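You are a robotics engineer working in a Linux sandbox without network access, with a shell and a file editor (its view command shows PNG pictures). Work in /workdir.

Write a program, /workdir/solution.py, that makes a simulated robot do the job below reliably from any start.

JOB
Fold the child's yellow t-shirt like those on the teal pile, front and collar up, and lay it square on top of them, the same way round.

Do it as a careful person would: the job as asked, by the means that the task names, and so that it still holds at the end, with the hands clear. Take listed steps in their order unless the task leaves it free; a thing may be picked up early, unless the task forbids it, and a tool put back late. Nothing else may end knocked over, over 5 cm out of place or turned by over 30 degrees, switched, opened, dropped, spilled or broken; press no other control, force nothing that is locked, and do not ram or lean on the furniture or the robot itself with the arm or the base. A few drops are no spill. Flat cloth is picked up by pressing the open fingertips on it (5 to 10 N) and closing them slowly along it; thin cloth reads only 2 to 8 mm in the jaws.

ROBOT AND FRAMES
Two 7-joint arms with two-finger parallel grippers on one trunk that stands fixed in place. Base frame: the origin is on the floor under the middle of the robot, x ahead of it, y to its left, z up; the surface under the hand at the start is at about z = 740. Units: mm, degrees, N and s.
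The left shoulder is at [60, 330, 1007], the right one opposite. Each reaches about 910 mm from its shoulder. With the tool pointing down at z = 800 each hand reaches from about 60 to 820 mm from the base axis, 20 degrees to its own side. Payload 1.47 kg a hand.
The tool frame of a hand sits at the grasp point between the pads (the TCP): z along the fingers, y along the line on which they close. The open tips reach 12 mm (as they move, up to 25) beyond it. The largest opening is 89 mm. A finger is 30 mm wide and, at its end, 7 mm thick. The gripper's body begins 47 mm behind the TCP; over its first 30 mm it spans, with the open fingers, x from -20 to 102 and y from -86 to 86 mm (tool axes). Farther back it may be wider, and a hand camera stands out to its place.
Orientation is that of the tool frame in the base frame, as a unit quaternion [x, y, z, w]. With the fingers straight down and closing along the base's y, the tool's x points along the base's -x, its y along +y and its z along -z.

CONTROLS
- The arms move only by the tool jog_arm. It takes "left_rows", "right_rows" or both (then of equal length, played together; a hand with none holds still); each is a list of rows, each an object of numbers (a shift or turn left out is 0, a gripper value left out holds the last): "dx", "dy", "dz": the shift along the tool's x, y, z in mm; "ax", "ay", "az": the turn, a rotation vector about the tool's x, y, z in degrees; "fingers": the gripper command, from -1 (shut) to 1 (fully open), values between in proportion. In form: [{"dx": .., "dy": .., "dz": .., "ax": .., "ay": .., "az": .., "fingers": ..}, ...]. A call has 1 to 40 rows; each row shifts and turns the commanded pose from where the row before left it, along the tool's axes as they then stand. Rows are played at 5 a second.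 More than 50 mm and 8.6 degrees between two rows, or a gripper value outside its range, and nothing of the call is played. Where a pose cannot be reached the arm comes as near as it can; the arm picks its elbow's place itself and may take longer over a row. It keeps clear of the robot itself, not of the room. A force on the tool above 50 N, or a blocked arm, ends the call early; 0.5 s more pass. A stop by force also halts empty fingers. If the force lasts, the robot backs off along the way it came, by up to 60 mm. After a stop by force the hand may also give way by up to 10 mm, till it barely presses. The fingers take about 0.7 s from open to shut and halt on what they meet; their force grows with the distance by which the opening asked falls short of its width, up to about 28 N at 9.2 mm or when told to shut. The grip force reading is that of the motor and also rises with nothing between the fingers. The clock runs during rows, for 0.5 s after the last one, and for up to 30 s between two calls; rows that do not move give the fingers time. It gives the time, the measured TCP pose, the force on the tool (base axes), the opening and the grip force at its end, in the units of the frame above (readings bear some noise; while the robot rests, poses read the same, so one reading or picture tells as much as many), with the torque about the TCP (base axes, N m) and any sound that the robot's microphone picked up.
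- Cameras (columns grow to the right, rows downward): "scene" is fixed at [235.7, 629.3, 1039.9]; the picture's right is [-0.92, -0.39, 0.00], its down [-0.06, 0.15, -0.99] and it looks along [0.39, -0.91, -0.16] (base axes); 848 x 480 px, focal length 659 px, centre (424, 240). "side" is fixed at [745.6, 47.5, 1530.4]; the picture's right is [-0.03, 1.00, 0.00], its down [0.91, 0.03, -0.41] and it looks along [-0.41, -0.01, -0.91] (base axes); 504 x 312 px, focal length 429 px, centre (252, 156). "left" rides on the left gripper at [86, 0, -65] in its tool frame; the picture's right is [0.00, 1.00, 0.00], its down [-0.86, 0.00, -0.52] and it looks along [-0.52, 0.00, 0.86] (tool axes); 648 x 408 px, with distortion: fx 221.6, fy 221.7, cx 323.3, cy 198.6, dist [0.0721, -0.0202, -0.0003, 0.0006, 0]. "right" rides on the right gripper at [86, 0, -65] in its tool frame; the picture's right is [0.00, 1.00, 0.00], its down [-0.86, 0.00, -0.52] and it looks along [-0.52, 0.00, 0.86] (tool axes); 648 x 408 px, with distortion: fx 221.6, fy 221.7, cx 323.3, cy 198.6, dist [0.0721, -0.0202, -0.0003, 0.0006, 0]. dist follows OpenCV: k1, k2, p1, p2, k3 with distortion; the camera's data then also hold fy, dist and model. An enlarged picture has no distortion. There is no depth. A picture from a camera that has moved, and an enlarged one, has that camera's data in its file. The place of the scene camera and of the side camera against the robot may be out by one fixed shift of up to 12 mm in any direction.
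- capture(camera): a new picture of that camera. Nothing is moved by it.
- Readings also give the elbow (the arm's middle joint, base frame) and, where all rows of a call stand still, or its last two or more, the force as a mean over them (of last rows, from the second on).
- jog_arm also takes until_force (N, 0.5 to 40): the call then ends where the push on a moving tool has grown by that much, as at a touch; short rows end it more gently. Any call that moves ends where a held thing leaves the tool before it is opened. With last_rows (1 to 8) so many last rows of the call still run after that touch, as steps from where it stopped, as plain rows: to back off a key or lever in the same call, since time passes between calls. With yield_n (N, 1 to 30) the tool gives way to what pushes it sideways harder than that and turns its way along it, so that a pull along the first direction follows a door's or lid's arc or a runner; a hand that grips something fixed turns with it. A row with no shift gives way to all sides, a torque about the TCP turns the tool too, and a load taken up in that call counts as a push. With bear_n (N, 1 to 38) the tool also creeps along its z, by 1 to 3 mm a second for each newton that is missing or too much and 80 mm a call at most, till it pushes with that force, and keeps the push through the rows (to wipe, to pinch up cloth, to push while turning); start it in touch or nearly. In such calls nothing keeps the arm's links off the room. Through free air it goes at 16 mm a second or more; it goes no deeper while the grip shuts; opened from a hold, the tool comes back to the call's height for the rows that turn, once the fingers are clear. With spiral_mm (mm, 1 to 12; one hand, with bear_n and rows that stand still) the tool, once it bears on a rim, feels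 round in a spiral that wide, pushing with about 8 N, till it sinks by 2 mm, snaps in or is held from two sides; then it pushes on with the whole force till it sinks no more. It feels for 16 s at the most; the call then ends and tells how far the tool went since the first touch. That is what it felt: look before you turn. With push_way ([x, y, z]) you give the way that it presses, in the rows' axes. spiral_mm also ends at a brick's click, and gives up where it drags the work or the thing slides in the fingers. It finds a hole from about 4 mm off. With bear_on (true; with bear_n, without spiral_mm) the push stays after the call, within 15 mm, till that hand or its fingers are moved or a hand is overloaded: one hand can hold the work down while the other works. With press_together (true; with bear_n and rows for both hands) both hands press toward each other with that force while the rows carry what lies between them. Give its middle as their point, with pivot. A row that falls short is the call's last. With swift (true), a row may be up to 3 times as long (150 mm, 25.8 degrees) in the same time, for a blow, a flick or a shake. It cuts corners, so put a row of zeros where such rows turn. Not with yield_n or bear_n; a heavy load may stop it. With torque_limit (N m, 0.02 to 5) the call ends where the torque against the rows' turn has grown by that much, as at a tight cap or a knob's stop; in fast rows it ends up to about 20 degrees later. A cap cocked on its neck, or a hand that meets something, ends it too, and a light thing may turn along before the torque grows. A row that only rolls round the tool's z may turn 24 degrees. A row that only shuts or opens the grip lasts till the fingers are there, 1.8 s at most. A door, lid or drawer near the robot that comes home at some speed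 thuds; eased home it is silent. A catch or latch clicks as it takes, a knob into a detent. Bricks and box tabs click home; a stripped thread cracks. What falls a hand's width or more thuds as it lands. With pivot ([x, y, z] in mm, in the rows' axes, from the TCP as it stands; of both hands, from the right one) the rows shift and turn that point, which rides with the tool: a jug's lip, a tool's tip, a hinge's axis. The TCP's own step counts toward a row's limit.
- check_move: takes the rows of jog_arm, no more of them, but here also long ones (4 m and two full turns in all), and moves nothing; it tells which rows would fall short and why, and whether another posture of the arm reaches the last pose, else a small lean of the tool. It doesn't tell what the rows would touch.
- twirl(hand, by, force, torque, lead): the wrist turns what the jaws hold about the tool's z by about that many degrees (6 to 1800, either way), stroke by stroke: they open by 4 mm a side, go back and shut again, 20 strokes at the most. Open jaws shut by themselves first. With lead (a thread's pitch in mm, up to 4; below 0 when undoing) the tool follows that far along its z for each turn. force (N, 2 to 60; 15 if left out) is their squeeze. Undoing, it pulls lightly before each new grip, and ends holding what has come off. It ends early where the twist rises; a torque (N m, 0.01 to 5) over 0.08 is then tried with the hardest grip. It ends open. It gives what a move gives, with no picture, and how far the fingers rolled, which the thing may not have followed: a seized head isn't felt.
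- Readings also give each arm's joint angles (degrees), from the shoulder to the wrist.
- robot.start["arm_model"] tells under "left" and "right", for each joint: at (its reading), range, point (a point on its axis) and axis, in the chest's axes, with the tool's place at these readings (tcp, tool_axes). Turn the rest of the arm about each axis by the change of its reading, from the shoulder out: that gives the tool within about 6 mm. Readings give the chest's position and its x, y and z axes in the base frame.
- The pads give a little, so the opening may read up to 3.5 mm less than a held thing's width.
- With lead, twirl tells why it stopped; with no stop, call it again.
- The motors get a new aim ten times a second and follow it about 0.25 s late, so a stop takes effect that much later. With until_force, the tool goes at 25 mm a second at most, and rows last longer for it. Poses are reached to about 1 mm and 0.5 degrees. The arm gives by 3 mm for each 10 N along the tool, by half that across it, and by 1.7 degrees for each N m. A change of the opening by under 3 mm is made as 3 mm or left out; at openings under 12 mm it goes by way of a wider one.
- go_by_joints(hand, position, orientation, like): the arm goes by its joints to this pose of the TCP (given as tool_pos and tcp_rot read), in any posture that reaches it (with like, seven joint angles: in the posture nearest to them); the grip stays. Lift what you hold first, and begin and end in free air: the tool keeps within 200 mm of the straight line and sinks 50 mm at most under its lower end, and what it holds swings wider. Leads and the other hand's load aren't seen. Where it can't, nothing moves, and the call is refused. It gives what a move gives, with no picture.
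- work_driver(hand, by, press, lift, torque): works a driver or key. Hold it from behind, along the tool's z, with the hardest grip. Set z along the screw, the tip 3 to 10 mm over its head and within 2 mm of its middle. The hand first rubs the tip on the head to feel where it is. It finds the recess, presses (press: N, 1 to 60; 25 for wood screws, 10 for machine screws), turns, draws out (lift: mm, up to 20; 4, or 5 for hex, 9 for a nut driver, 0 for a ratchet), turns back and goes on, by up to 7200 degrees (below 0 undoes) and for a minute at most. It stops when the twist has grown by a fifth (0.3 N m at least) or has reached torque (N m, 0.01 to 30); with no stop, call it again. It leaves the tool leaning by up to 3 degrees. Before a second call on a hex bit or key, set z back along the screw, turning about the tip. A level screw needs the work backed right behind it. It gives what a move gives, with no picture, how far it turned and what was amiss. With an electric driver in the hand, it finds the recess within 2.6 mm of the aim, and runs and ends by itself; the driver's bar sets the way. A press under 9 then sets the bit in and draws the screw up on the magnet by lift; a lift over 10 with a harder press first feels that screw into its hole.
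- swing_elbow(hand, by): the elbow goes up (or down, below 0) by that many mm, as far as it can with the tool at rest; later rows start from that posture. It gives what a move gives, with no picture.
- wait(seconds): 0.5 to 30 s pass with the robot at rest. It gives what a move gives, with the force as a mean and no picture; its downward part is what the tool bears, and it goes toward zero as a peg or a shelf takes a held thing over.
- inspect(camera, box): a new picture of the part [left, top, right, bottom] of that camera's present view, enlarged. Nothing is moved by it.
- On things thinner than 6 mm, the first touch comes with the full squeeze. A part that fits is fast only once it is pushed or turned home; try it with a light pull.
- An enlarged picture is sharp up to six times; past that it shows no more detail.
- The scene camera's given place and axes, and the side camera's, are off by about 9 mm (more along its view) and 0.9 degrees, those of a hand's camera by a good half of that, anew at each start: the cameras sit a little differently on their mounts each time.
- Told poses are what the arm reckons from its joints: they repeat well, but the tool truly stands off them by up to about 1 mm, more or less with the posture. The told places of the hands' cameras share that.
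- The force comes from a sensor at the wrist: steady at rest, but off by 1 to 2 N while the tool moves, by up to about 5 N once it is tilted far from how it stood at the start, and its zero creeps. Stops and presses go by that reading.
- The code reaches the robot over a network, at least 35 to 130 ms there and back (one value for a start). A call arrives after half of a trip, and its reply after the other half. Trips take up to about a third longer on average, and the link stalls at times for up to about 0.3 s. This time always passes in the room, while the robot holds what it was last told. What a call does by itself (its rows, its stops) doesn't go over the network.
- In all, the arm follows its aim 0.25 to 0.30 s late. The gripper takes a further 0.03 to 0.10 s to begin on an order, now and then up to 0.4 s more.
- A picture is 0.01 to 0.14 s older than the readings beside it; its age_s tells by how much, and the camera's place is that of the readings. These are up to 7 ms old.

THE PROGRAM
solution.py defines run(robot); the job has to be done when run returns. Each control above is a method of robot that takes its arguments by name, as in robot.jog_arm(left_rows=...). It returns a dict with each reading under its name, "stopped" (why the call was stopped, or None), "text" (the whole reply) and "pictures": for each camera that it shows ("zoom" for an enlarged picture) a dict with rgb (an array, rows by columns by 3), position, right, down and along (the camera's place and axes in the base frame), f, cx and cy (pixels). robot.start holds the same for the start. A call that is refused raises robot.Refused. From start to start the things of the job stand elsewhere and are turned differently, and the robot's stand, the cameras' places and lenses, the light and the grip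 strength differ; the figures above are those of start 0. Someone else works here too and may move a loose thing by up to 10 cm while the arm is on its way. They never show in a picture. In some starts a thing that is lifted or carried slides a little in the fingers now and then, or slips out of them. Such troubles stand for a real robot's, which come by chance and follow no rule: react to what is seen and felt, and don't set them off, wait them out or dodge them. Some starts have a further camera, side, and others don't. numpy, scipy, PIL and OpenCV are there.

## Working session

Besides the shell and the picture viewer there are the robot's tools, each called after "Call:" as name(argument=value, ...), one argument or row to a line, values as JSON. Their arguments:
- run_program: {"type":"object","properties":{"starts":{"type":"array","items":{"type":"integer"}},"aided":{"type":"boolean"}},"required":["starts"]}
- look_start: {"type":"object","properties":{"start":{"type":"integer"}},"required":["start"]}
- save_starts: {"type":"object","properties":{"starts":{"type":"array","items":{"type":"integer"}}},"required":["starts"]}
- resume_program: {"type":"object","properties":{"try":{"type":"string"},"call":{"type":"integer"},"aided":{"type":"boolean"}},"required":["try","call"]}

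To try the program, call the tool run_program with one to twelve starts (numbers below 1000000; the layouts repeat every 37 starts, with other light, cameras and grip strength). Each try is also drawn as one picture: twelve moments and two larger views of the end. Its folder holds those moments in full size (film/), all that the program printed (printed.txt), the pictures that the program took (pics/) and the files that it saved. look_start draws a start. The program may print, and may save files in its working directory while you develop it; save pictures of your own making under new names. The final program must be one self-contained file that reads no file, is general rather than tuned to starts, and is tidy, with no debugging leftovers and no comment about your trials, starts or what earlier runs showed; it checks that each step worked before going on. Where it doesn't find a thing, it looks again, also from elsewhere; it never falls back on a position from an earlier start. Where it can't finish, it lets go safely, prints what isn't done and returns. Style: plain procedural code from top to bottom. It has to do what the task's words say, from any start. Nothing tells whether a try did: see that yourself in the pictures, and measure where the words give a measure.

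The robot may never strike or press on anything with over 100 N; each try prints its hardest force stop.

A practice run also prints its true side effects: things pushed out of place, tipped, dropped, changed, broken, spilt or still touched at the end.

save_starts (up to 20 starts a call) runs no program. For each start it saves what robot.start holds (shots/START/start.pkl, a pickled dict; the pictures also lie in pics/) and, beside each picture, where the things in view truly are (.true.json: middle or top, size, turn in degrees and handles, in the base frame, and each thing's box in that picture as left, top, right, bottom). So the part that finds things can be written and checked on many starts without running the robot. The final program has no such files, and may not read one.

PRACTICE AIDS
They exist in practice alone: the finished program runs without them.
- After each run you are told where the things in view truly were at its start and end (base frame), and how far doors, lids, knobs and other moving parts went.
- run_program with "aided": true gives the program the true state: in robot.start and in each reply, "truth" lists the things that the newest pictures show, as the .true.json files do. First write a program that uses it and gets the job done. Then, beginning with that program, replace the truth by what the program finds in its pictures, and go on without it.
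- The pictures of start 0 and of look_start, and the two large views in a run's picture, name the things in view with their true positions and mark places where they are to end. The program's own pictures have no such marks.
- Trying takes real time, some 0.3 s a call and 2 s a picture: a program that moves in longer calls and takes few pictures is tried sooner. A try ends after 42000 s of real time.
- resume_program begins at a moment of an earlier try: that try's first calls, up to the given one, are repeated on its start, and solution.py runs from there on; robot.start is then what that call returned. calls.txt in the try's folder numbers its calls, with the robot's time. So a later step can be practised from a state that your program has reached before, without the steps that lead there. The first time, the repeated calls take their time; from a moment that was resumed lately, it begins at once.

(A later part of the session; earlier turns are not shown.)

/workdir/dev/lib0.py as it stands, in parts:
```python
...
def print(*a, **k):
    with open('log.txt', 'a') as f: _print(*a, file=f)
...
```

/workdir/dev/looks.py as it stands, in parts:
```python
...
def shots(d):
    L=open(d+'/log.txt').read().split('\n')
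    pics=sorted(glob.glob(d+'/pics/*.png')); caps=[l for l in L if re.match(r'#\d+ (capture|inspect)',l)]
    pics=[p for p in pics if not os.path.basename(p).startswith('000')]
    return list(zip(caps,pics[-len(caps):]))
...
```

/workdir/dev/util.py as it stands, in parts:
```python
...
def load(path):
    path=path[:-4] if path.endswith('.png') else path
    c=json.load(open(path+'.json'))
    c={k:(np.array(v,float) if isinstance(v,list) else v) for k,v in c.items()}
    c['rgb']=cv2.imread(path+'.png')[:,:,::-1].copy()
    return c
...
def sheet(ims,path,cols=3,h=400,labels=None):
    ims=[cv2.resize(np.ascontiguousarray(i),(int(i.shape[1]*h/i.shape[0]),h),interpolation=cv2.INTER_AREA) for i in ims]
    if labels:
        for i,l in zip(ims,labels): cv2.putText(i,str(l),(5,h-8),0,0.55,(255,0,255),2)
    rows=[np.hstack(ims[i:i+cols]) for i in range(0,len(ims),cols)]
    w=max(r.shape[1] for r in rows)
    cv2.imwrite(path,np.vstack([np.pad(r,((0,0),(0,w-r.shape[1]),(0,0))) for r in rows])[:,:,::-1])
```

```bash
cd /workdir; cat src/b_see.py; cat dev/after.py dev/looks.py dev/tr.py
```

```text
# ---------------------------------------------------------------- what is on the table

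def yellowness(colour):
    return (colour[..., 1] - colour[..., 2]) / colour[..., 1]


def learn_colours(hand, colour, seen):
    """How yellow the wood and the shirt look to this camera."""
    yellow = yellowness(colour)
    ahead = (np.abs(MAP_X - 550)[:, None] < 280) & (np.abs(MAP_Y)[None, :] < 300)
    warm = seen & ahead & (colour[..., 0] > 70) & (colour[..., 1] < 250) & (yellow > 0.1)
    if warm.sum() < 200:
        warm = seen & ahead
    wood = np.percentile(yellow[warm], 30)
    wood = np.median(yellow[warm & (yellow < wood + 0.12)])
    shirt = yellow[seen & (colour[..., 0] > 70) & (yellow > wood + 0.17)]
    if wood < 0.48 or hand not in S["colours"]:
        S["colours"][hand] = (wood, np.median(shirt) if len(shirt) > 500 else wood + 0.32)


def shirt_score(hand, colour):
    """Above zero on the shirt. Where green is overexposed, everything looks paler."""
    wood, shirt = S["colours"][hand]
    burnt = np.clip((colour[..., 1] - 247) / 8, 0, 1)
    limit = wood + (shirt - wood) * (0.55 - 0.33 * burnt)
    return np.where(colour[..., 0] > 45, yellowness(colour) - limit, -0.05)


def survey(cameras, up=4.0):
    """One top view from several pictures: the shirt's outline and the bare table."""
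    points = map_points()
    score, wood = np.full(points.shape[:2], np.inf), np.zeros(points.shape[:2], bool)
    for camera in cameras:
        colour, seen = sample(camera, points, up)
        learn_colours(camera["hand"], colour, seen)
        own = shirt_score(camera["hand"], colour)
        score = np.where(seen, np.minimum(score, own), score)
        level, yellow = S["colours"][camera["hand"]][0], yellowness(colour)
        bright = np.median(colour[..., 0][seen & (np.abs(yellow - level) < 0.05)])
        wood |= seen & (yellow > 0.66 * level) & (own < 0) & (colour[..., 0] > 0.55 * bright)
    unseen = np.isinf(score)
    cloth = largest_blob(closed(opened((score > 0) & ~unseen, 3), 4))
    if cloth.sum() * CELL ** 2 < 6000:
        return None
    cloth = ndimage.binary_fill_holes(closed(cloth, 8))
    return {"cloth": cloth, "outline": outline(cloth), "wood": opened(wood & ~cloth, 4), "cameras": cameras,
            "cut off": (ndimage.binary_dilation(cloth, disc(4)) & unseen).sum() > 12}


def table_edges(view):
    """The table's near edge (x) and its left edge (y)."""
    top = largest_blob(closed(view["wood"] | view["cloth"], 12))
    middle = view["outline"].mean(0)
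    near = spans(top.T[np.abs(MAP_Y - middle[1]) < 250], MAP_X)[0]
    near = np.nanpercentile(near, 35)
    return near, np.nanmedian(spans(top[(MAP_X > near + 30) & (MAP_X < near + 350)], MAP_Y)[1])


def teal_blob(camera, up):
    colour, seen = sample(camera, map_points(), up)
    teal = np.where(seen & (colour[..., 2] > 30), (colour[..., 2] - colour[..., 0]) / colour[..., 2], 0)
    strongest = cv2.blur(teal, (30, 30))
    level = strongest.max()
    labels, _ = ndimage.label(opened(teal > 0.55 * level, 4))
    label = labels.ravel()[strongest.argmax()]
    if level < 0.12 or label == 0:
        return None
    return ndimage.binary_fill_holes(labels == label)


def board_edge(camera, pile):
    """Where the pale board under the pile ends on the left (y)."""
    out = np.arange(pile["width"] / 2, pile["width"] / 2 + 90)
    colour, _ = sample(camera, patch(pile["middle"], heading(90), out, np.arange(-60.0, 61)), 8.0)
    wood = np.median(yellowness(colour), 1) > 0.6 * S["colours"][camera["hand"]][0]
    return pile["middle"][1] + out[wood.argmax()]


def box_of(mask):
    """Middle, long axis, length and width of a roughly oblong patch, by its two long sides."""
    middle, size, angle = cv2.minAreaRect(outline(mask).astype(np.float32))
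    middle, axis = np.array(middle), heading(angle if size[0] >= size[1] else angle + 90)
    scale = np.arange(-300.0, 301)
    for _ in range(2):
        shape = cut(mask, patch(middle, axis, scale, scale)) > 0.5
        right, left = spans(shape, scale)
        body = (np.abs(scale) < 0.33 * max(size)) & ~np.isnan(right)
        slope, offset, _ = fit_line(scale[body], (right + left)[body] / 2)
        width = np.median((left - right)[body])
        back, front = spans(shape.T[np.abs(scale - offset) < 0.4 * width], scale)
        back, front = np.nanpercentile(back, 10), np.nanpercentile(front, 90)
        middle = middle + axis * (back + front) / 2 + left_of(axis) * offset
        axis = unit(axis + slope * left_of(axis))
    return {"middle": middle, "axis": axis, "length": front - back, "width": width}


def neck_dip(mask, box, axis):
    """How far the middle of that end lies back from the collar's two points."""
    along, across = np.arange(0.0, 200), np.arange(-70.0, 71)
    end = spans(cut(mask, patch(box["middle"], axis, along, across)).T > 0.5, along)[1]
    return (np.nanmax(end[across < -30]) + np.nanmax(end[across > 30])) / 2 - np.nanmean(end[np.abs(across) < 20])


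def find_hem(view):
    """A straight end of the shirt's width with square corners: its middle, the way up the shirt, its corners."""
    points = view["outline"]
    hull = cv2.approxPolyDP(cv2.convexHull(points.astype(np.float32)), 12, True)[:, 0]
    depth, across = np.arange(-40.0, 140), np.arange(-300.0, 301)
    found = []
    for a, b in zip(hull, np.roll(hull, -1, 0)):
        if np.linalg.norm(b - a) < 150:
            continue
        middle, axis = (a + b) / 2, left_of(unit(b - a))
        if axis @ (points.mean(0) - middle) < 0:
            axis = -axis
        for _ in range(2):
            shape = cut(view["cloth"], patch(middle, axis, depth, across)) > 0.5
            right, left = spans(shape, across)
            body = (depth > 30) & (depth < 115) & ~np.isnan(right)
            if body.sum() < 60 or np.median((left - right)[body]) < 200:
                break
            sides = [fit_line(depth[body], edge[body]) for edge in (right, left)]
            end = spans(shape.T, depth)[0]
            between = (across > sides[0][1] + 20) & (across < sides[1][1] - 20) & ~np.isnan(end)
            if between.sum() < 100:
                break
            slope, offset, misfit = fit_line(across[between], end[between])
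            corners = [middle + left_of(axis) * side[1] + axis * (offset + slope * side[1]) for side in sides]
            middle, axis = np.mean(corners, 0), -left_of(unit(corners[1] - corners[0]))
        else:
            width = np.linalg.norm(corners[1] - corners[0])
            misfit = max(misfit / 1.5, sides[0][2], sides[1][2])
            extent = (points - middle) @ axis
            if 265 < width < 350 and misfit < 10 and max(abs(side[0]) for side in sides) < 0.35 and extent.min() > -30:
                found.append({"middle": middle, "axis": axis, "corners": corners, "width": width, "misfit": misfit,
                              "length": extent.max()})
    return min(found, key=lambda hem: hem["misfit"], default=None)


def profile(mask, origin, axis):
    """For each millimetre up the shirt, where its right and its left edge lie."""
    along, across = np.arange(-120.0, 560), np.arange(-320.0, 321)
    right, left = spans(cut(mask, patch(origin, axis, along, across)) > 0.5, across)
    some = ~np.isnan(right)
    return along[some], {-1: right[some], 1: left[some]}


def find_neck(mask, origin, axis):
    """The point about which the collar end is most nearly symmetric, and how far from it that is."""
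    along, across = np.arange(200.0, 560), np.arange(-120.0, 121)
    end = np.nan_to_num(spans(cut(mask, patch(origin, axis, along, across)).T > 0.5, along)[1], nan=200)
    out = np.arange(1, 76)
    misfits = []
    for middle in range(85, 156):
        uneven = end[middle + out] - end[middle - out]
        misfits.append(np.sqrt(np.mean((uneven - out * (uneven @ out) / (out @ out)) ** 2)))
    middle = 85 + np.argmin(misfits)
    top = (end[middle:middle + 76].max() + end[middle - 75:middle].max()) / 2
    return origin + top * axis + across[middle] * left_of(axis), min(misfits)


def edge_distance(camera, point, outward):
    """How far from this point the cloth ends in that direction, seen from close by; None if it does not."""
    depth = np.arange(-40.0, 85)
    colour, seen = sample(camera, patch(point, outward, depth, np.arange(-10.0, 11)), 3.0)
    visible = seen.sum(1) > 5
    if visible.mean() < 0.5:
        return None
    line = np.interp(depth, depth[visible], (yellowness(colour) * seen).sum(1)[visible] / seen.sum(1)[visible])
    inside = np.array([line[i - 7:i].mean() for i in range(7, len(line) - 14)])
    outside = np.array([(line[i:i + 7].mean() + line[i + 7:i + 14].max()) / 2 for i in range(7, len(line) - 14)])
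    step = np.where(inside > max(inside.max() - 0.18, S["colours"][camera["hand"]][0] + 0.08), inside - outside, 0)
    return depth[7 + step.argmax()] - 0.5 if step.max() > 0.09 else None


def lettering(colour, seen):
    """How strongly a line of print shows across this patch of cloth: as a narrow band that is less yellow."""
    yellow = cv2.blur(np.where(seen, yellowness(colour), 0), (41, 5))
    dip = np.minimum(yellow[:-30], yellow[30:]) - yellow[15:-15]
    return np.where(yellow[15:-15] > 0.15, dip, 0).max()


def shows_front(view, hem):
    """Whether the print lies up."""
    chest = patch(hem["middle"], hem["axis"], np.arange(165.0, 265), np.arange(-60.0, 61))
    strength = [lettering(*sample(camera, chest, 5.0)) for camera in view["cameras"]]
    log("lettering", strength)
    return max(strength) > 0.09
# usage: after.py run step [starts] -> top view at the first look after that step
import sys,re,glob,os;sys.path.insert(0,'/workdir/dev')
import util,numpy as np,cv2,looks
run,step=sys.argv[1:3]; E=os.environ.get
ds=[f'/workdir/runs/{run}_start{s}' for s in sys.argv[3:]] or sorted(glob.glob(f'/workdir/runs/{run}_start*'),key=lambda d:int(d.split('start')[1]))
ims=[];labs=[]
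for d in ds:
    txt=open(d+'/log.txt').read(); L=looks.shots(d)
    near=float(re.search(r"withdraw[^\n]* R \[([\d.]+)",txt[txt.index('gauge right'):]).group(1))-float(E('OUT',135))
    ns=[int(m) for m in re.findall(r"#(\d+) [^\n]*'"+step+"'",txt)]
    if not ns: continue
    n=ns[-1] if E('LAST') else ns[0]
    F=[f for l,f in L if "'look']" in l and int(l.split()[0][1:])>n]
    if len(F)<2: continue
    X=eval(E('X','(-30,300)')); Y=eval(E('Y','(-280,280)'))
    ims.append(util.ortho(util.load(F[int(E('K',1))]),near+X[0],near+X[1],Y[0],Y[1],748,1.0)); labs.append(d.split('start')[1])
util.sheet(ims,'/workdir/view/a.png',int(E('N',3)),int(E('H',300)),labs)
# usage: looks.py run [starts...]  -> one row per try: top views of every look that differs, and the last pile view
import sys,re,glob,os;sys.path.insert(0,'/workdir/dev')
import util,numpy as np,cv2
def shots(d):
    L=open(d+'/log.txt').read().split('\n')
    pics=sorted(glob.glob(d+'/pics/*.png')); caps=[l for l in L if re.match(r'#\d+ (capture|inspect)',l)]
    pics=[p for p in pics if not os.path.basename(p).startswith('000')]
    return list(zip(caps,pics[-len(caps):]))
def top(f,res=2.0,x=(200,860),y=(-290,290),z=746):
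    return util.ortho(util.load(f),x[0],x[1],y[0],y[1],z,res)
if __name__=='__main__':
    run=sys.argv[1]; N=int(os.environ.get('N',7)); skip=int(os.environ.get('SKIP',1)); H=int(os.environ.get('H',220))
    ds=[f'/workdir/runs/{run}_start{s}' for s in sys.argv[2:]] or sorted(glob.glob(f'/workdir/runs/{run}_start*'),key=lambda d:int(d.split('start')[1]))
    ims=[];labs=[]
    for d in ds:
        last=None; row=[]; L=shots(d); txt=open(d+'/log.txt').read()
        x0=float(re.search(r"withdraw[^\n]* R \[([\d.]+)",txt[txt.index('gauge right'):]).group(1))-135-30
        for l,f in L:
            if "capture right ['shoot', 'look']" in l:
                im=top(f,x=(x0,x0+560),y=(-280,280)); g=im.astype(np.float32)+1; y=(g[...,1]-g[...,2])/g[...,1]
                m=cv2.blur((y>np.percentile(y[:,90:],25)+0.17).astype(np.float32),(5,5))[:,:250]
                if last is None or np.abs(m-last).mean()>0.012: row.append((im,d.split('start')[1]+':'+l.split()[0]))
                last=m
        row=row[skip:]
        P=[f for l,f in L if 'view_of_pile' in l]
        if len(P)>2:
            c=util.load(P[-1]); p=c['position']+c['along']*100; p=[p[0]+30,p[1]-35]
            row.append((util.ortho(c,p[0]-160,p[0]+160,p[1]-160,p[1]+160,795,1.1),'end'))
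        row=row[-N:] if len(row)>N else row
        row+=[(np.zeros((10,10,3),np.uint8),'')]*(N-len(row))
        ims+=[r[0] for r in row]; labs+=[r[1] for r in row]
    util.sheet(ims,'/workdir/view/a.png',N,H,labs)
import sys;sys.path.insert(0,'/workdir/dev')
import util,looks,numpy as np,cv2,re
run=sys.argv[1]; ims=[];labs=[]
for s in sys.argv[2:]:
    d=f'/workdir/runs/{run}_start{s}'; L=looks.shots(d)
    D=[f for l,f in L if 'dev_pictures' in l]
    def crop(f,P,r):
        c=util.load(f); u=util.project(c,np.array(P,float)); k=int(r*c['f']/np.linalg.norm(P-c['position'])); im=np.pad(c['rgb'],((600,600),(600,600),(0,0)))
        u=np.clip(u,-300,900).astype(int)+600
        return cv2.resize(im[u[1]-k:u[1]+k,u[0]-k:u[0]+k],(260,260),interpolation=cv2.INTER_CUBIC)
    def tcp(i): return np.mean([(lambda c:c['position']+c['along']*100-c['down']*40)(util.load(D[3*i+k])) for k in (1,2)],0)
    p=[float(x) for x in re.findall(r'pile \{middle: \[(\S+) (\S+)\]',open(d+'/log.txt').read())[-1]]
    ims+=[crop(D[0],tcp(0)-[0,0,110],170),crop(D[3],tcp(1)-[0,0,110],170),crop(D[1],tcp(0)-[0,0,60],170),crop(D[2],tcp(0)-[0,0,60],170),crop(D[6],np.array([*p,790]),170)]
    ims.append(util.ortho(util.load([f for l,f in L if 'view_of_pile' in l][-2]),p[0]-170,p[0]+170,p[1]-170,p[1]+170,795,1.3))
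    labs+=[s,'','','','','']
util.sheet(ims,'/workdir/view/a.png',6,250,labs)
```

```bash
cd /workdir; rm -f view/a.png; X="(-30,520)" N=4 H=330 python dev/after.py 012 unfold_collar
```

```text
(no output)
```

View /workdir/view/a.png

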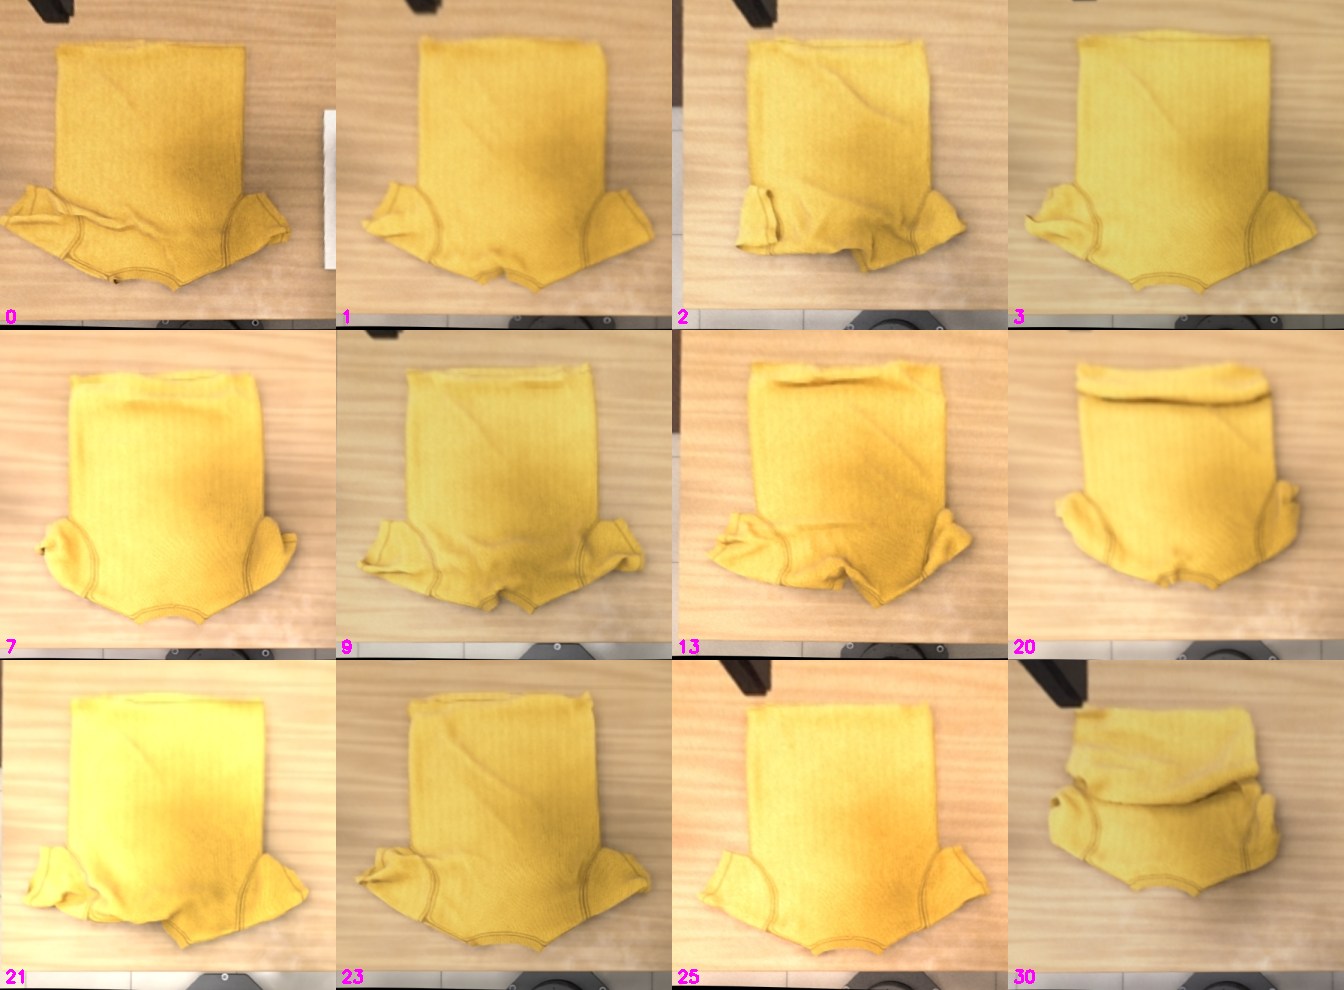

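```bash
cd /workdir; rm -f view/a.png; LAST=1 X="(-30,520)" N=4 H=330 python dev/after.py 012 spread
```

```text
(no output)
```

View /workdir/view/a.png

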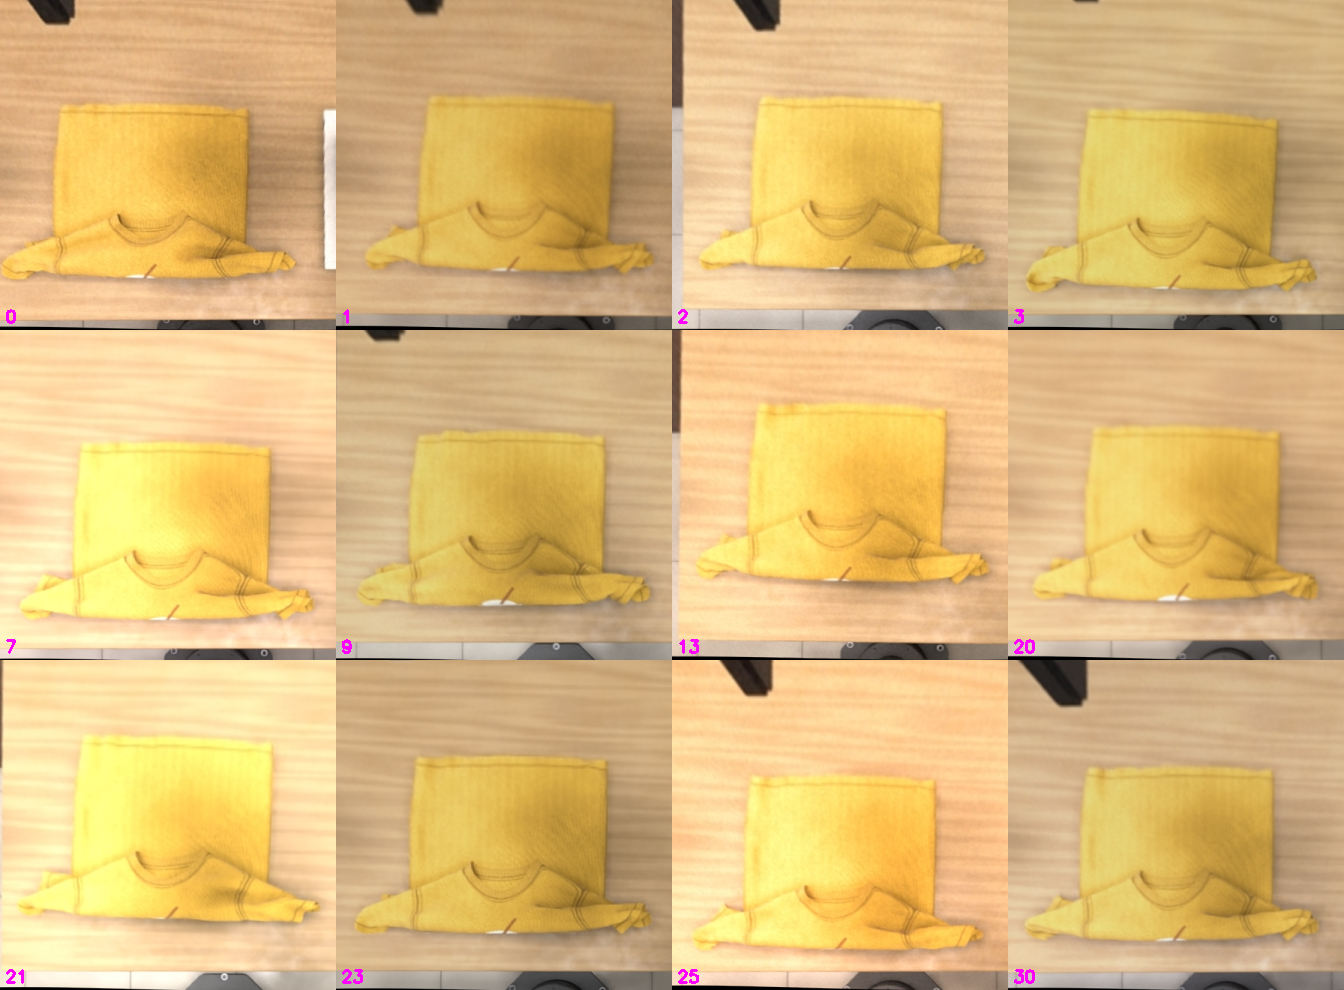

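```bash
cd /workdir; rm -f view/a.png; ls runs | grep 011; for d in runs/011_start*; do echo $d $(grep -c dev_pictures $d/log.txt) $(grep "^start" $d/log.txt | cut -c1-200); done; python dev/tr.py 011 $(for d in runs/011_start*; do n=$(grep -c dev_pictures $d/log.txt); [ $n -ge 9 ] && echo ${d##*start}; done | head -5)
```

```text
011_start0
011_start1
011_start10
011_start16
011_start2
011_start20
011_start25
011_start33
011_start4
011_start6
011_start8
011_start9
runs/011_start0 9 start 0 {UNFOLD: {land: 9, sweep: 55}, SIDE_TURN: {land: 16, sweep: 40}, HALF_TURN: {land: 26, sweep: 40}, PACKET_INSET: 15}
runs/011_start1 0 start 1 {UNFOLD: {land: 14, sweep: 55}, SIDE_TURN: {land: 14, tilt: 35}, HALF_TURN: {land: 22, tilt: 35}, PACKET_INSET: 3, PACKET_GAP: 32, OWN_FAR: False}
runs/011_start10 9 start 10 None
runs/011_start16 0 start 16 {UNFOLD: {land: 7, sweep: 55}, SIDE_TURN: {land: 14}, HALF_TURN: {land: 20}, PACKET_INSET: 15, FLAP_INSET: 4}
runs/011_start2 0 start 2 {UNFOLD: {land: 10, upto: 145, arc: 0.950}, SIDE_TURN: {land: 14, upto: 150, arc: 0.900}, HALF_TURN: {land: 20}, PACKET_INSET: 25, OWN_FAR: False}
runs/011_start20 0 start 20 {UNFOLD: {land: 10, tilt: 30, sweep: 40}, SIDE_TURN: {land: 16, tilt: 30, sweep: 30}, HALF_TURN: {land: 26, tilt: 30, sweep: 30}, PACKET_INSET: 8, TRAVEL: 440}
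runs/011_start25 9 start 25 {UNFOLD: {land: 10}, SIDE_TURN: {land: 14}, HALF_TURN: {land: 20}, PACKET_INSET: 25, EDGE: 40, TRAVEL: 440, OVER: 15}
runs/011_start33 9 start 33 None
runs/011_start4 0 start 4 {UNFOLD: {land: 9, sweep: 55}, SIDE_TURN: {land: 20, sweep: 40}, HALF_TURN: {land: 20}, PACKET_INSET: 15, OWN_FAR: False}
runs/011_start6 9 start 6 {UNFOLD: {land: 12, sweep: 55}, SIDE_TURN: {land: 14}, HALF_TURN: {land: 20}, PACKET_INSET: 3, PACKET_GAP: 32, FLAP_INSET: 4}
runs/011_start8 9 start 8 {UNFOLD: {land: 10, tilt: 30, upto: 150, arc: 0.950}, SIDE_TURN: {land: 14, tilt: 35}, HALF_TURN: {land: 20}, PACKET_INSET: 25, OWN_FAR: False}
runs/011_start9 9 start 9 {UNFOLD: {land: 10, tilt: 40}, SIDE_TURN: {land: 14}, HALF_TURN: {land: 20}, PACKET_INSET: 15, OWN_FAR: False, OVER: 15}
```

View /workdir/view/a.png

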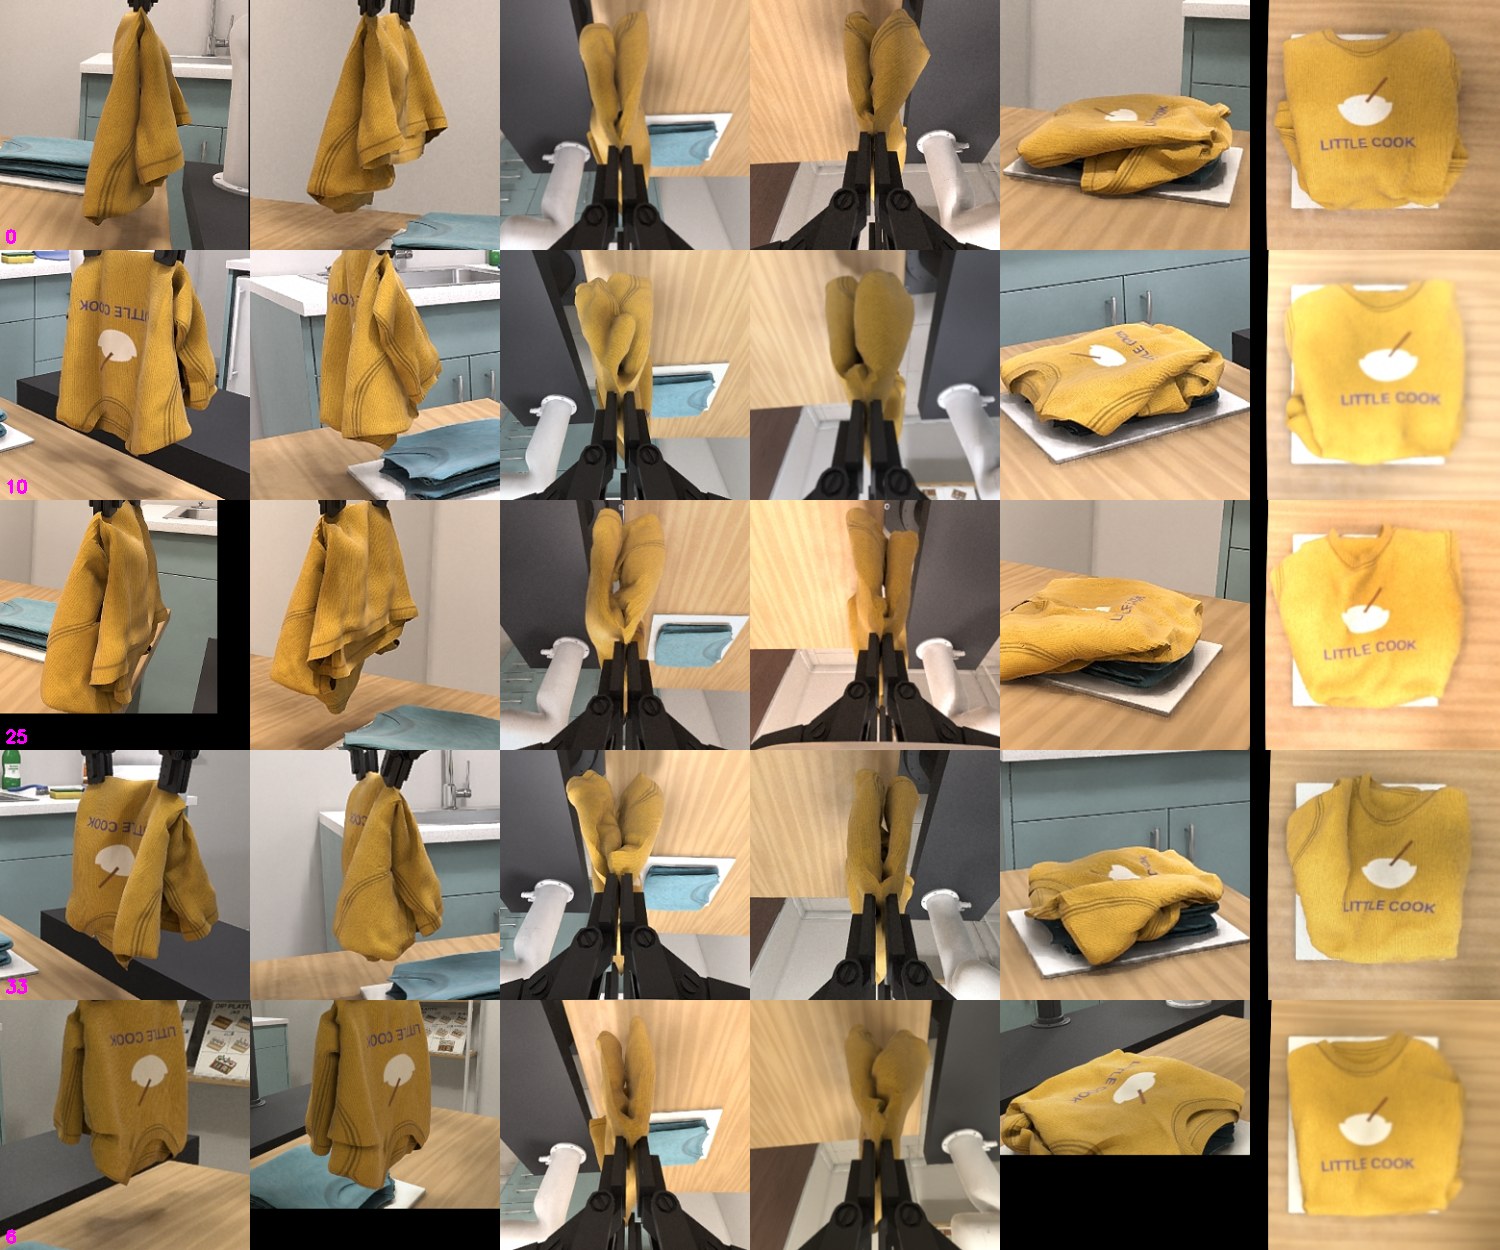

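```bash
cd /workdir; rm -f view/a.png; cat dev/kin.py | head -60; grep -B9 "snap right None" runs/012_start13/log.txt runs/012_start2/log.txt | cut -c1-220; python - <<'E'
import sys;sys.path.insert(0,'/workdir/dev')
import util,looks,re
ims=[];labs=[]
for s in (2,13,21):
    d=f'/workdir/runs/012_start{s}'; L=looks.shots(d)
    P=[f for l,f in L if "'pinch'" in l]
    K=[f for l,f in L if "'look'" in l]
    ims+=[util.load(K[-3])['rgb'],util.load(P[-1])['rgb']]; labs+=[str(s),'']
util.sheet(ims,'/workdir/view/a.png',2,400,labs)
E
python - <<'E'
import json,glob
for f in glob.glob('/workdir/shots/0/pics/*side*.true.json'):
    print(open(f).read()[:3000])
E
```

```text
import pickle,numpy as np
from scipy.spatial.transform import Rotation as Rot
M=pickle.load(open('/workdir/shots/0/start.pkl','rb'))['arm_model']
CH=np.array([0,0,1007.])
def fk(h,q,full=False):
    m=M[h]; R=np.eye(3); t=np.zeros(3); pts=[];axs=[]
    for a,p,d in zip(np.array(m['axis']),np.array(m['point']),np.radians(np.array(q)-m['at'])):
        a=a/np.linalg.norm(a)
        pts.append(R@p+t+CH); axs.append(R@a)
        Q=Rot.from_rotvec(a*d).as_matrix()
        t=t+R@(p-Q@p); R=R@Q
    p=R@np.array(m['tcp'])+t+CH; T=R@np.array(m['tool_axes']).T
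    return (p,T,np.array(pts),np.array(axs)) if full else (p,T)
def ik(h,p,R,q0,it=60):
    q=np.array(q0,float); rg=np.array(M[h]['range'])
    for i in range(it):
        x,T,pts,axs=fk(h,q,True)
        e=np.r_[(p-x)/300,Rot.from_matrix(R.as_matrix()@T.T).as_rotvec()]
        if np.linalg.norm(e)<1e-3: break
        J=np.vstack([np.cross(axs,x-pts).T/300,axs.T])
        dq=J.T@np.linalg.solve(J@J.T+0.003*np.eye(6),e)
        dq*=min(1,0.3/np.abs(dq).max())
        q=np.clip(q+np.degrees(dq),rg[:,0],rg[:,1])
    return q,np.linalg.norm(e[:3])*300,np.degrees(np.linalg.norm(e[3:]))
if __name__=='__main__':
    np.set_printoptions(precision=1,suppress=True)
    print(fk('left',[36.7, 30.1, -10.3, 23.0, 6.5, 127.0, -148.3]))
    for h in ('left','right'):
        p,T,pts,axs=fk(h,np.zeros(7),True); print(p,T,pts,axs,sep='\n')
runs/012_start13/log.txt-joints left [-4.3, -27.7, 25.4, 108.5, 11.4, 96.8, -160.0] 32.3
runs/012_start13/log.txt-joints right [66.4, -27.1, -23.7, 108.7, -10.6, 96.5, -135.9] 32.3
runs/012_start13/log.txt-#61 capture left ['shoot', 'look'] gap 88.7
runs/012_start13/log.txt-#62 capture right ['shoot', 'look'] gap 88.7
runs/012_start13/log.txt-   TRUE [465.0, 35.0, 747.0] [[666.0, 157.0, 745.0], [694.0, -36.0, 761.0], [425.0, 61.0, 763.0], [343.0, 209.0, 754.0]] [300.0, -2.0, 744.0] 0.630 777.0
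runs/012_start13/log.txt-first fold 0.015 89.2 3.5 129.6
runs/012_start13/log.txt-#63 t=123.2 jog_arm ['pinch', 'fold_side'] L [344.6, 196.4, 829.8] w25.6 F[0.1, -0.4, 0.1] R [676.2, 10.2, 831.7] w26.4 F[0.2, 0.4, 1.4] 
runs/012_start13/log.txt-#64 capture right ['shoot', 'pinch'] gap 26.4
runs/012_start13/log.txt-   TRUE [465.0, 35.0, 747.0] [[666.0, 157.0, 745.0], [694.0, -36.0, 761.0], [425.0, 61.0, 763.0], [343.0, 209.0, 754.0]] [300.0, -2.0, 744.0] 0.630 777.0
runs/012_start13/log.txt:snap right None 16.0
--
runs/012_start2/log.txt-#61 t=122.3 go_by_joints ['reset_posture', 'withdraw'] L [391.3, 150.0, 1154.8] w88.5 F[-0.2, -0.1, 0.0] 
runs/012_start2/log.txt-joints right [63.3, -19.6, -26.5, 103.0, -8.8, 94.7, -142.4] 28.5
runs/012_start2/log.txt-#62 capture left ['shoot', 'look'] gap 88.5
runs/012_start2/log.txt-#63 capture right ['shoot', 'look'] gap 88.8
runs/012_start2/log.txt-   TRUE [504.0, 55.0, 749.0] [[709.0, 157.0, 742.0], [721.0, -31.0, 755.0], [417.0, 108.0, 755.0], [365.0, 114.0, 766.0]] [364.0, -11.0, 743.0] 0.530 778.0
runs/012_start2/log.txt-first fold -0.041 82.1 2.9 79.6
runs/012_start2/log.txt-#64 t=126.6 jog_arm ['pinch', 'fold_side'] L [410.8, 155.4, 829.7] w25.5 F[-0.1, 0.0, 0.0] R [712.7, 46.1, 828.8] w26.3 F[0.1, -0.7, 0.3] 
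runs/012_start2/log.txt-#65 capture right ['shoot', 'pinch'] gap 26.3
runs/012_start2/log.txt-   TRUE [504.0, 55.0, 749.0] [[709.0, 157.0, 742.0], [721.0, -31.0, 755.0], [417.0, 108.0, 755.0], [365.0, 114.0, 766.0]] [364.0, -11.0, 743.0] 0.530 778.0
runs/012_start2/log.txt:snap right None 16.0
{"time_s": 0.0, "things": [{"name": "yellow t-shirt", "centre": [474.0, 54.0, 772.0], "corners": [[373.0, 106.0, 744.0], [522.0, -63.0, 748.0], [572.0, 10.0, 742.0], [403.0, 154.0, 744.0]], "top_z": 851.0, "own_corners": [[395.0, 50.0, 741.0], [467.0, 59.0, 741.0], [523.0, -44.0, 741.0], [419.0, 131.0, 741.0]], "lies_open": 0.2, "neck": [558.0, 32.0, 745.0], "box": [189, 144, 302, 242]}, {"name": "folded teal t-shirt", "centre": [416.0, -385.0, 779.0], "size": [189.0, 229.0, 21.0], "yaw": -89.0, "tilt": 0, "foot_top_z": [769.0, 790.0], "box": [0, 99, 78, 204]}, {"name": "folded teal t-shirt", "centre": [426.0, -380.0, 758.0], "size": [189.0, 229.0, 21.0], "yaw": -91.0, "tilt": 0, "foot_top_z": [746.0, 770.0], "box": [0, 110, 86, 211]}, {"name": "linen board", "centre": [421.0, -380.0, 744.0], "size": [230.0, 270.0, 8.0], "yaw": -90.0, "tilt": 0, "foot_top_z": [740.0, 748.0], "box": [0, 98, 105, 227]}]}
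```

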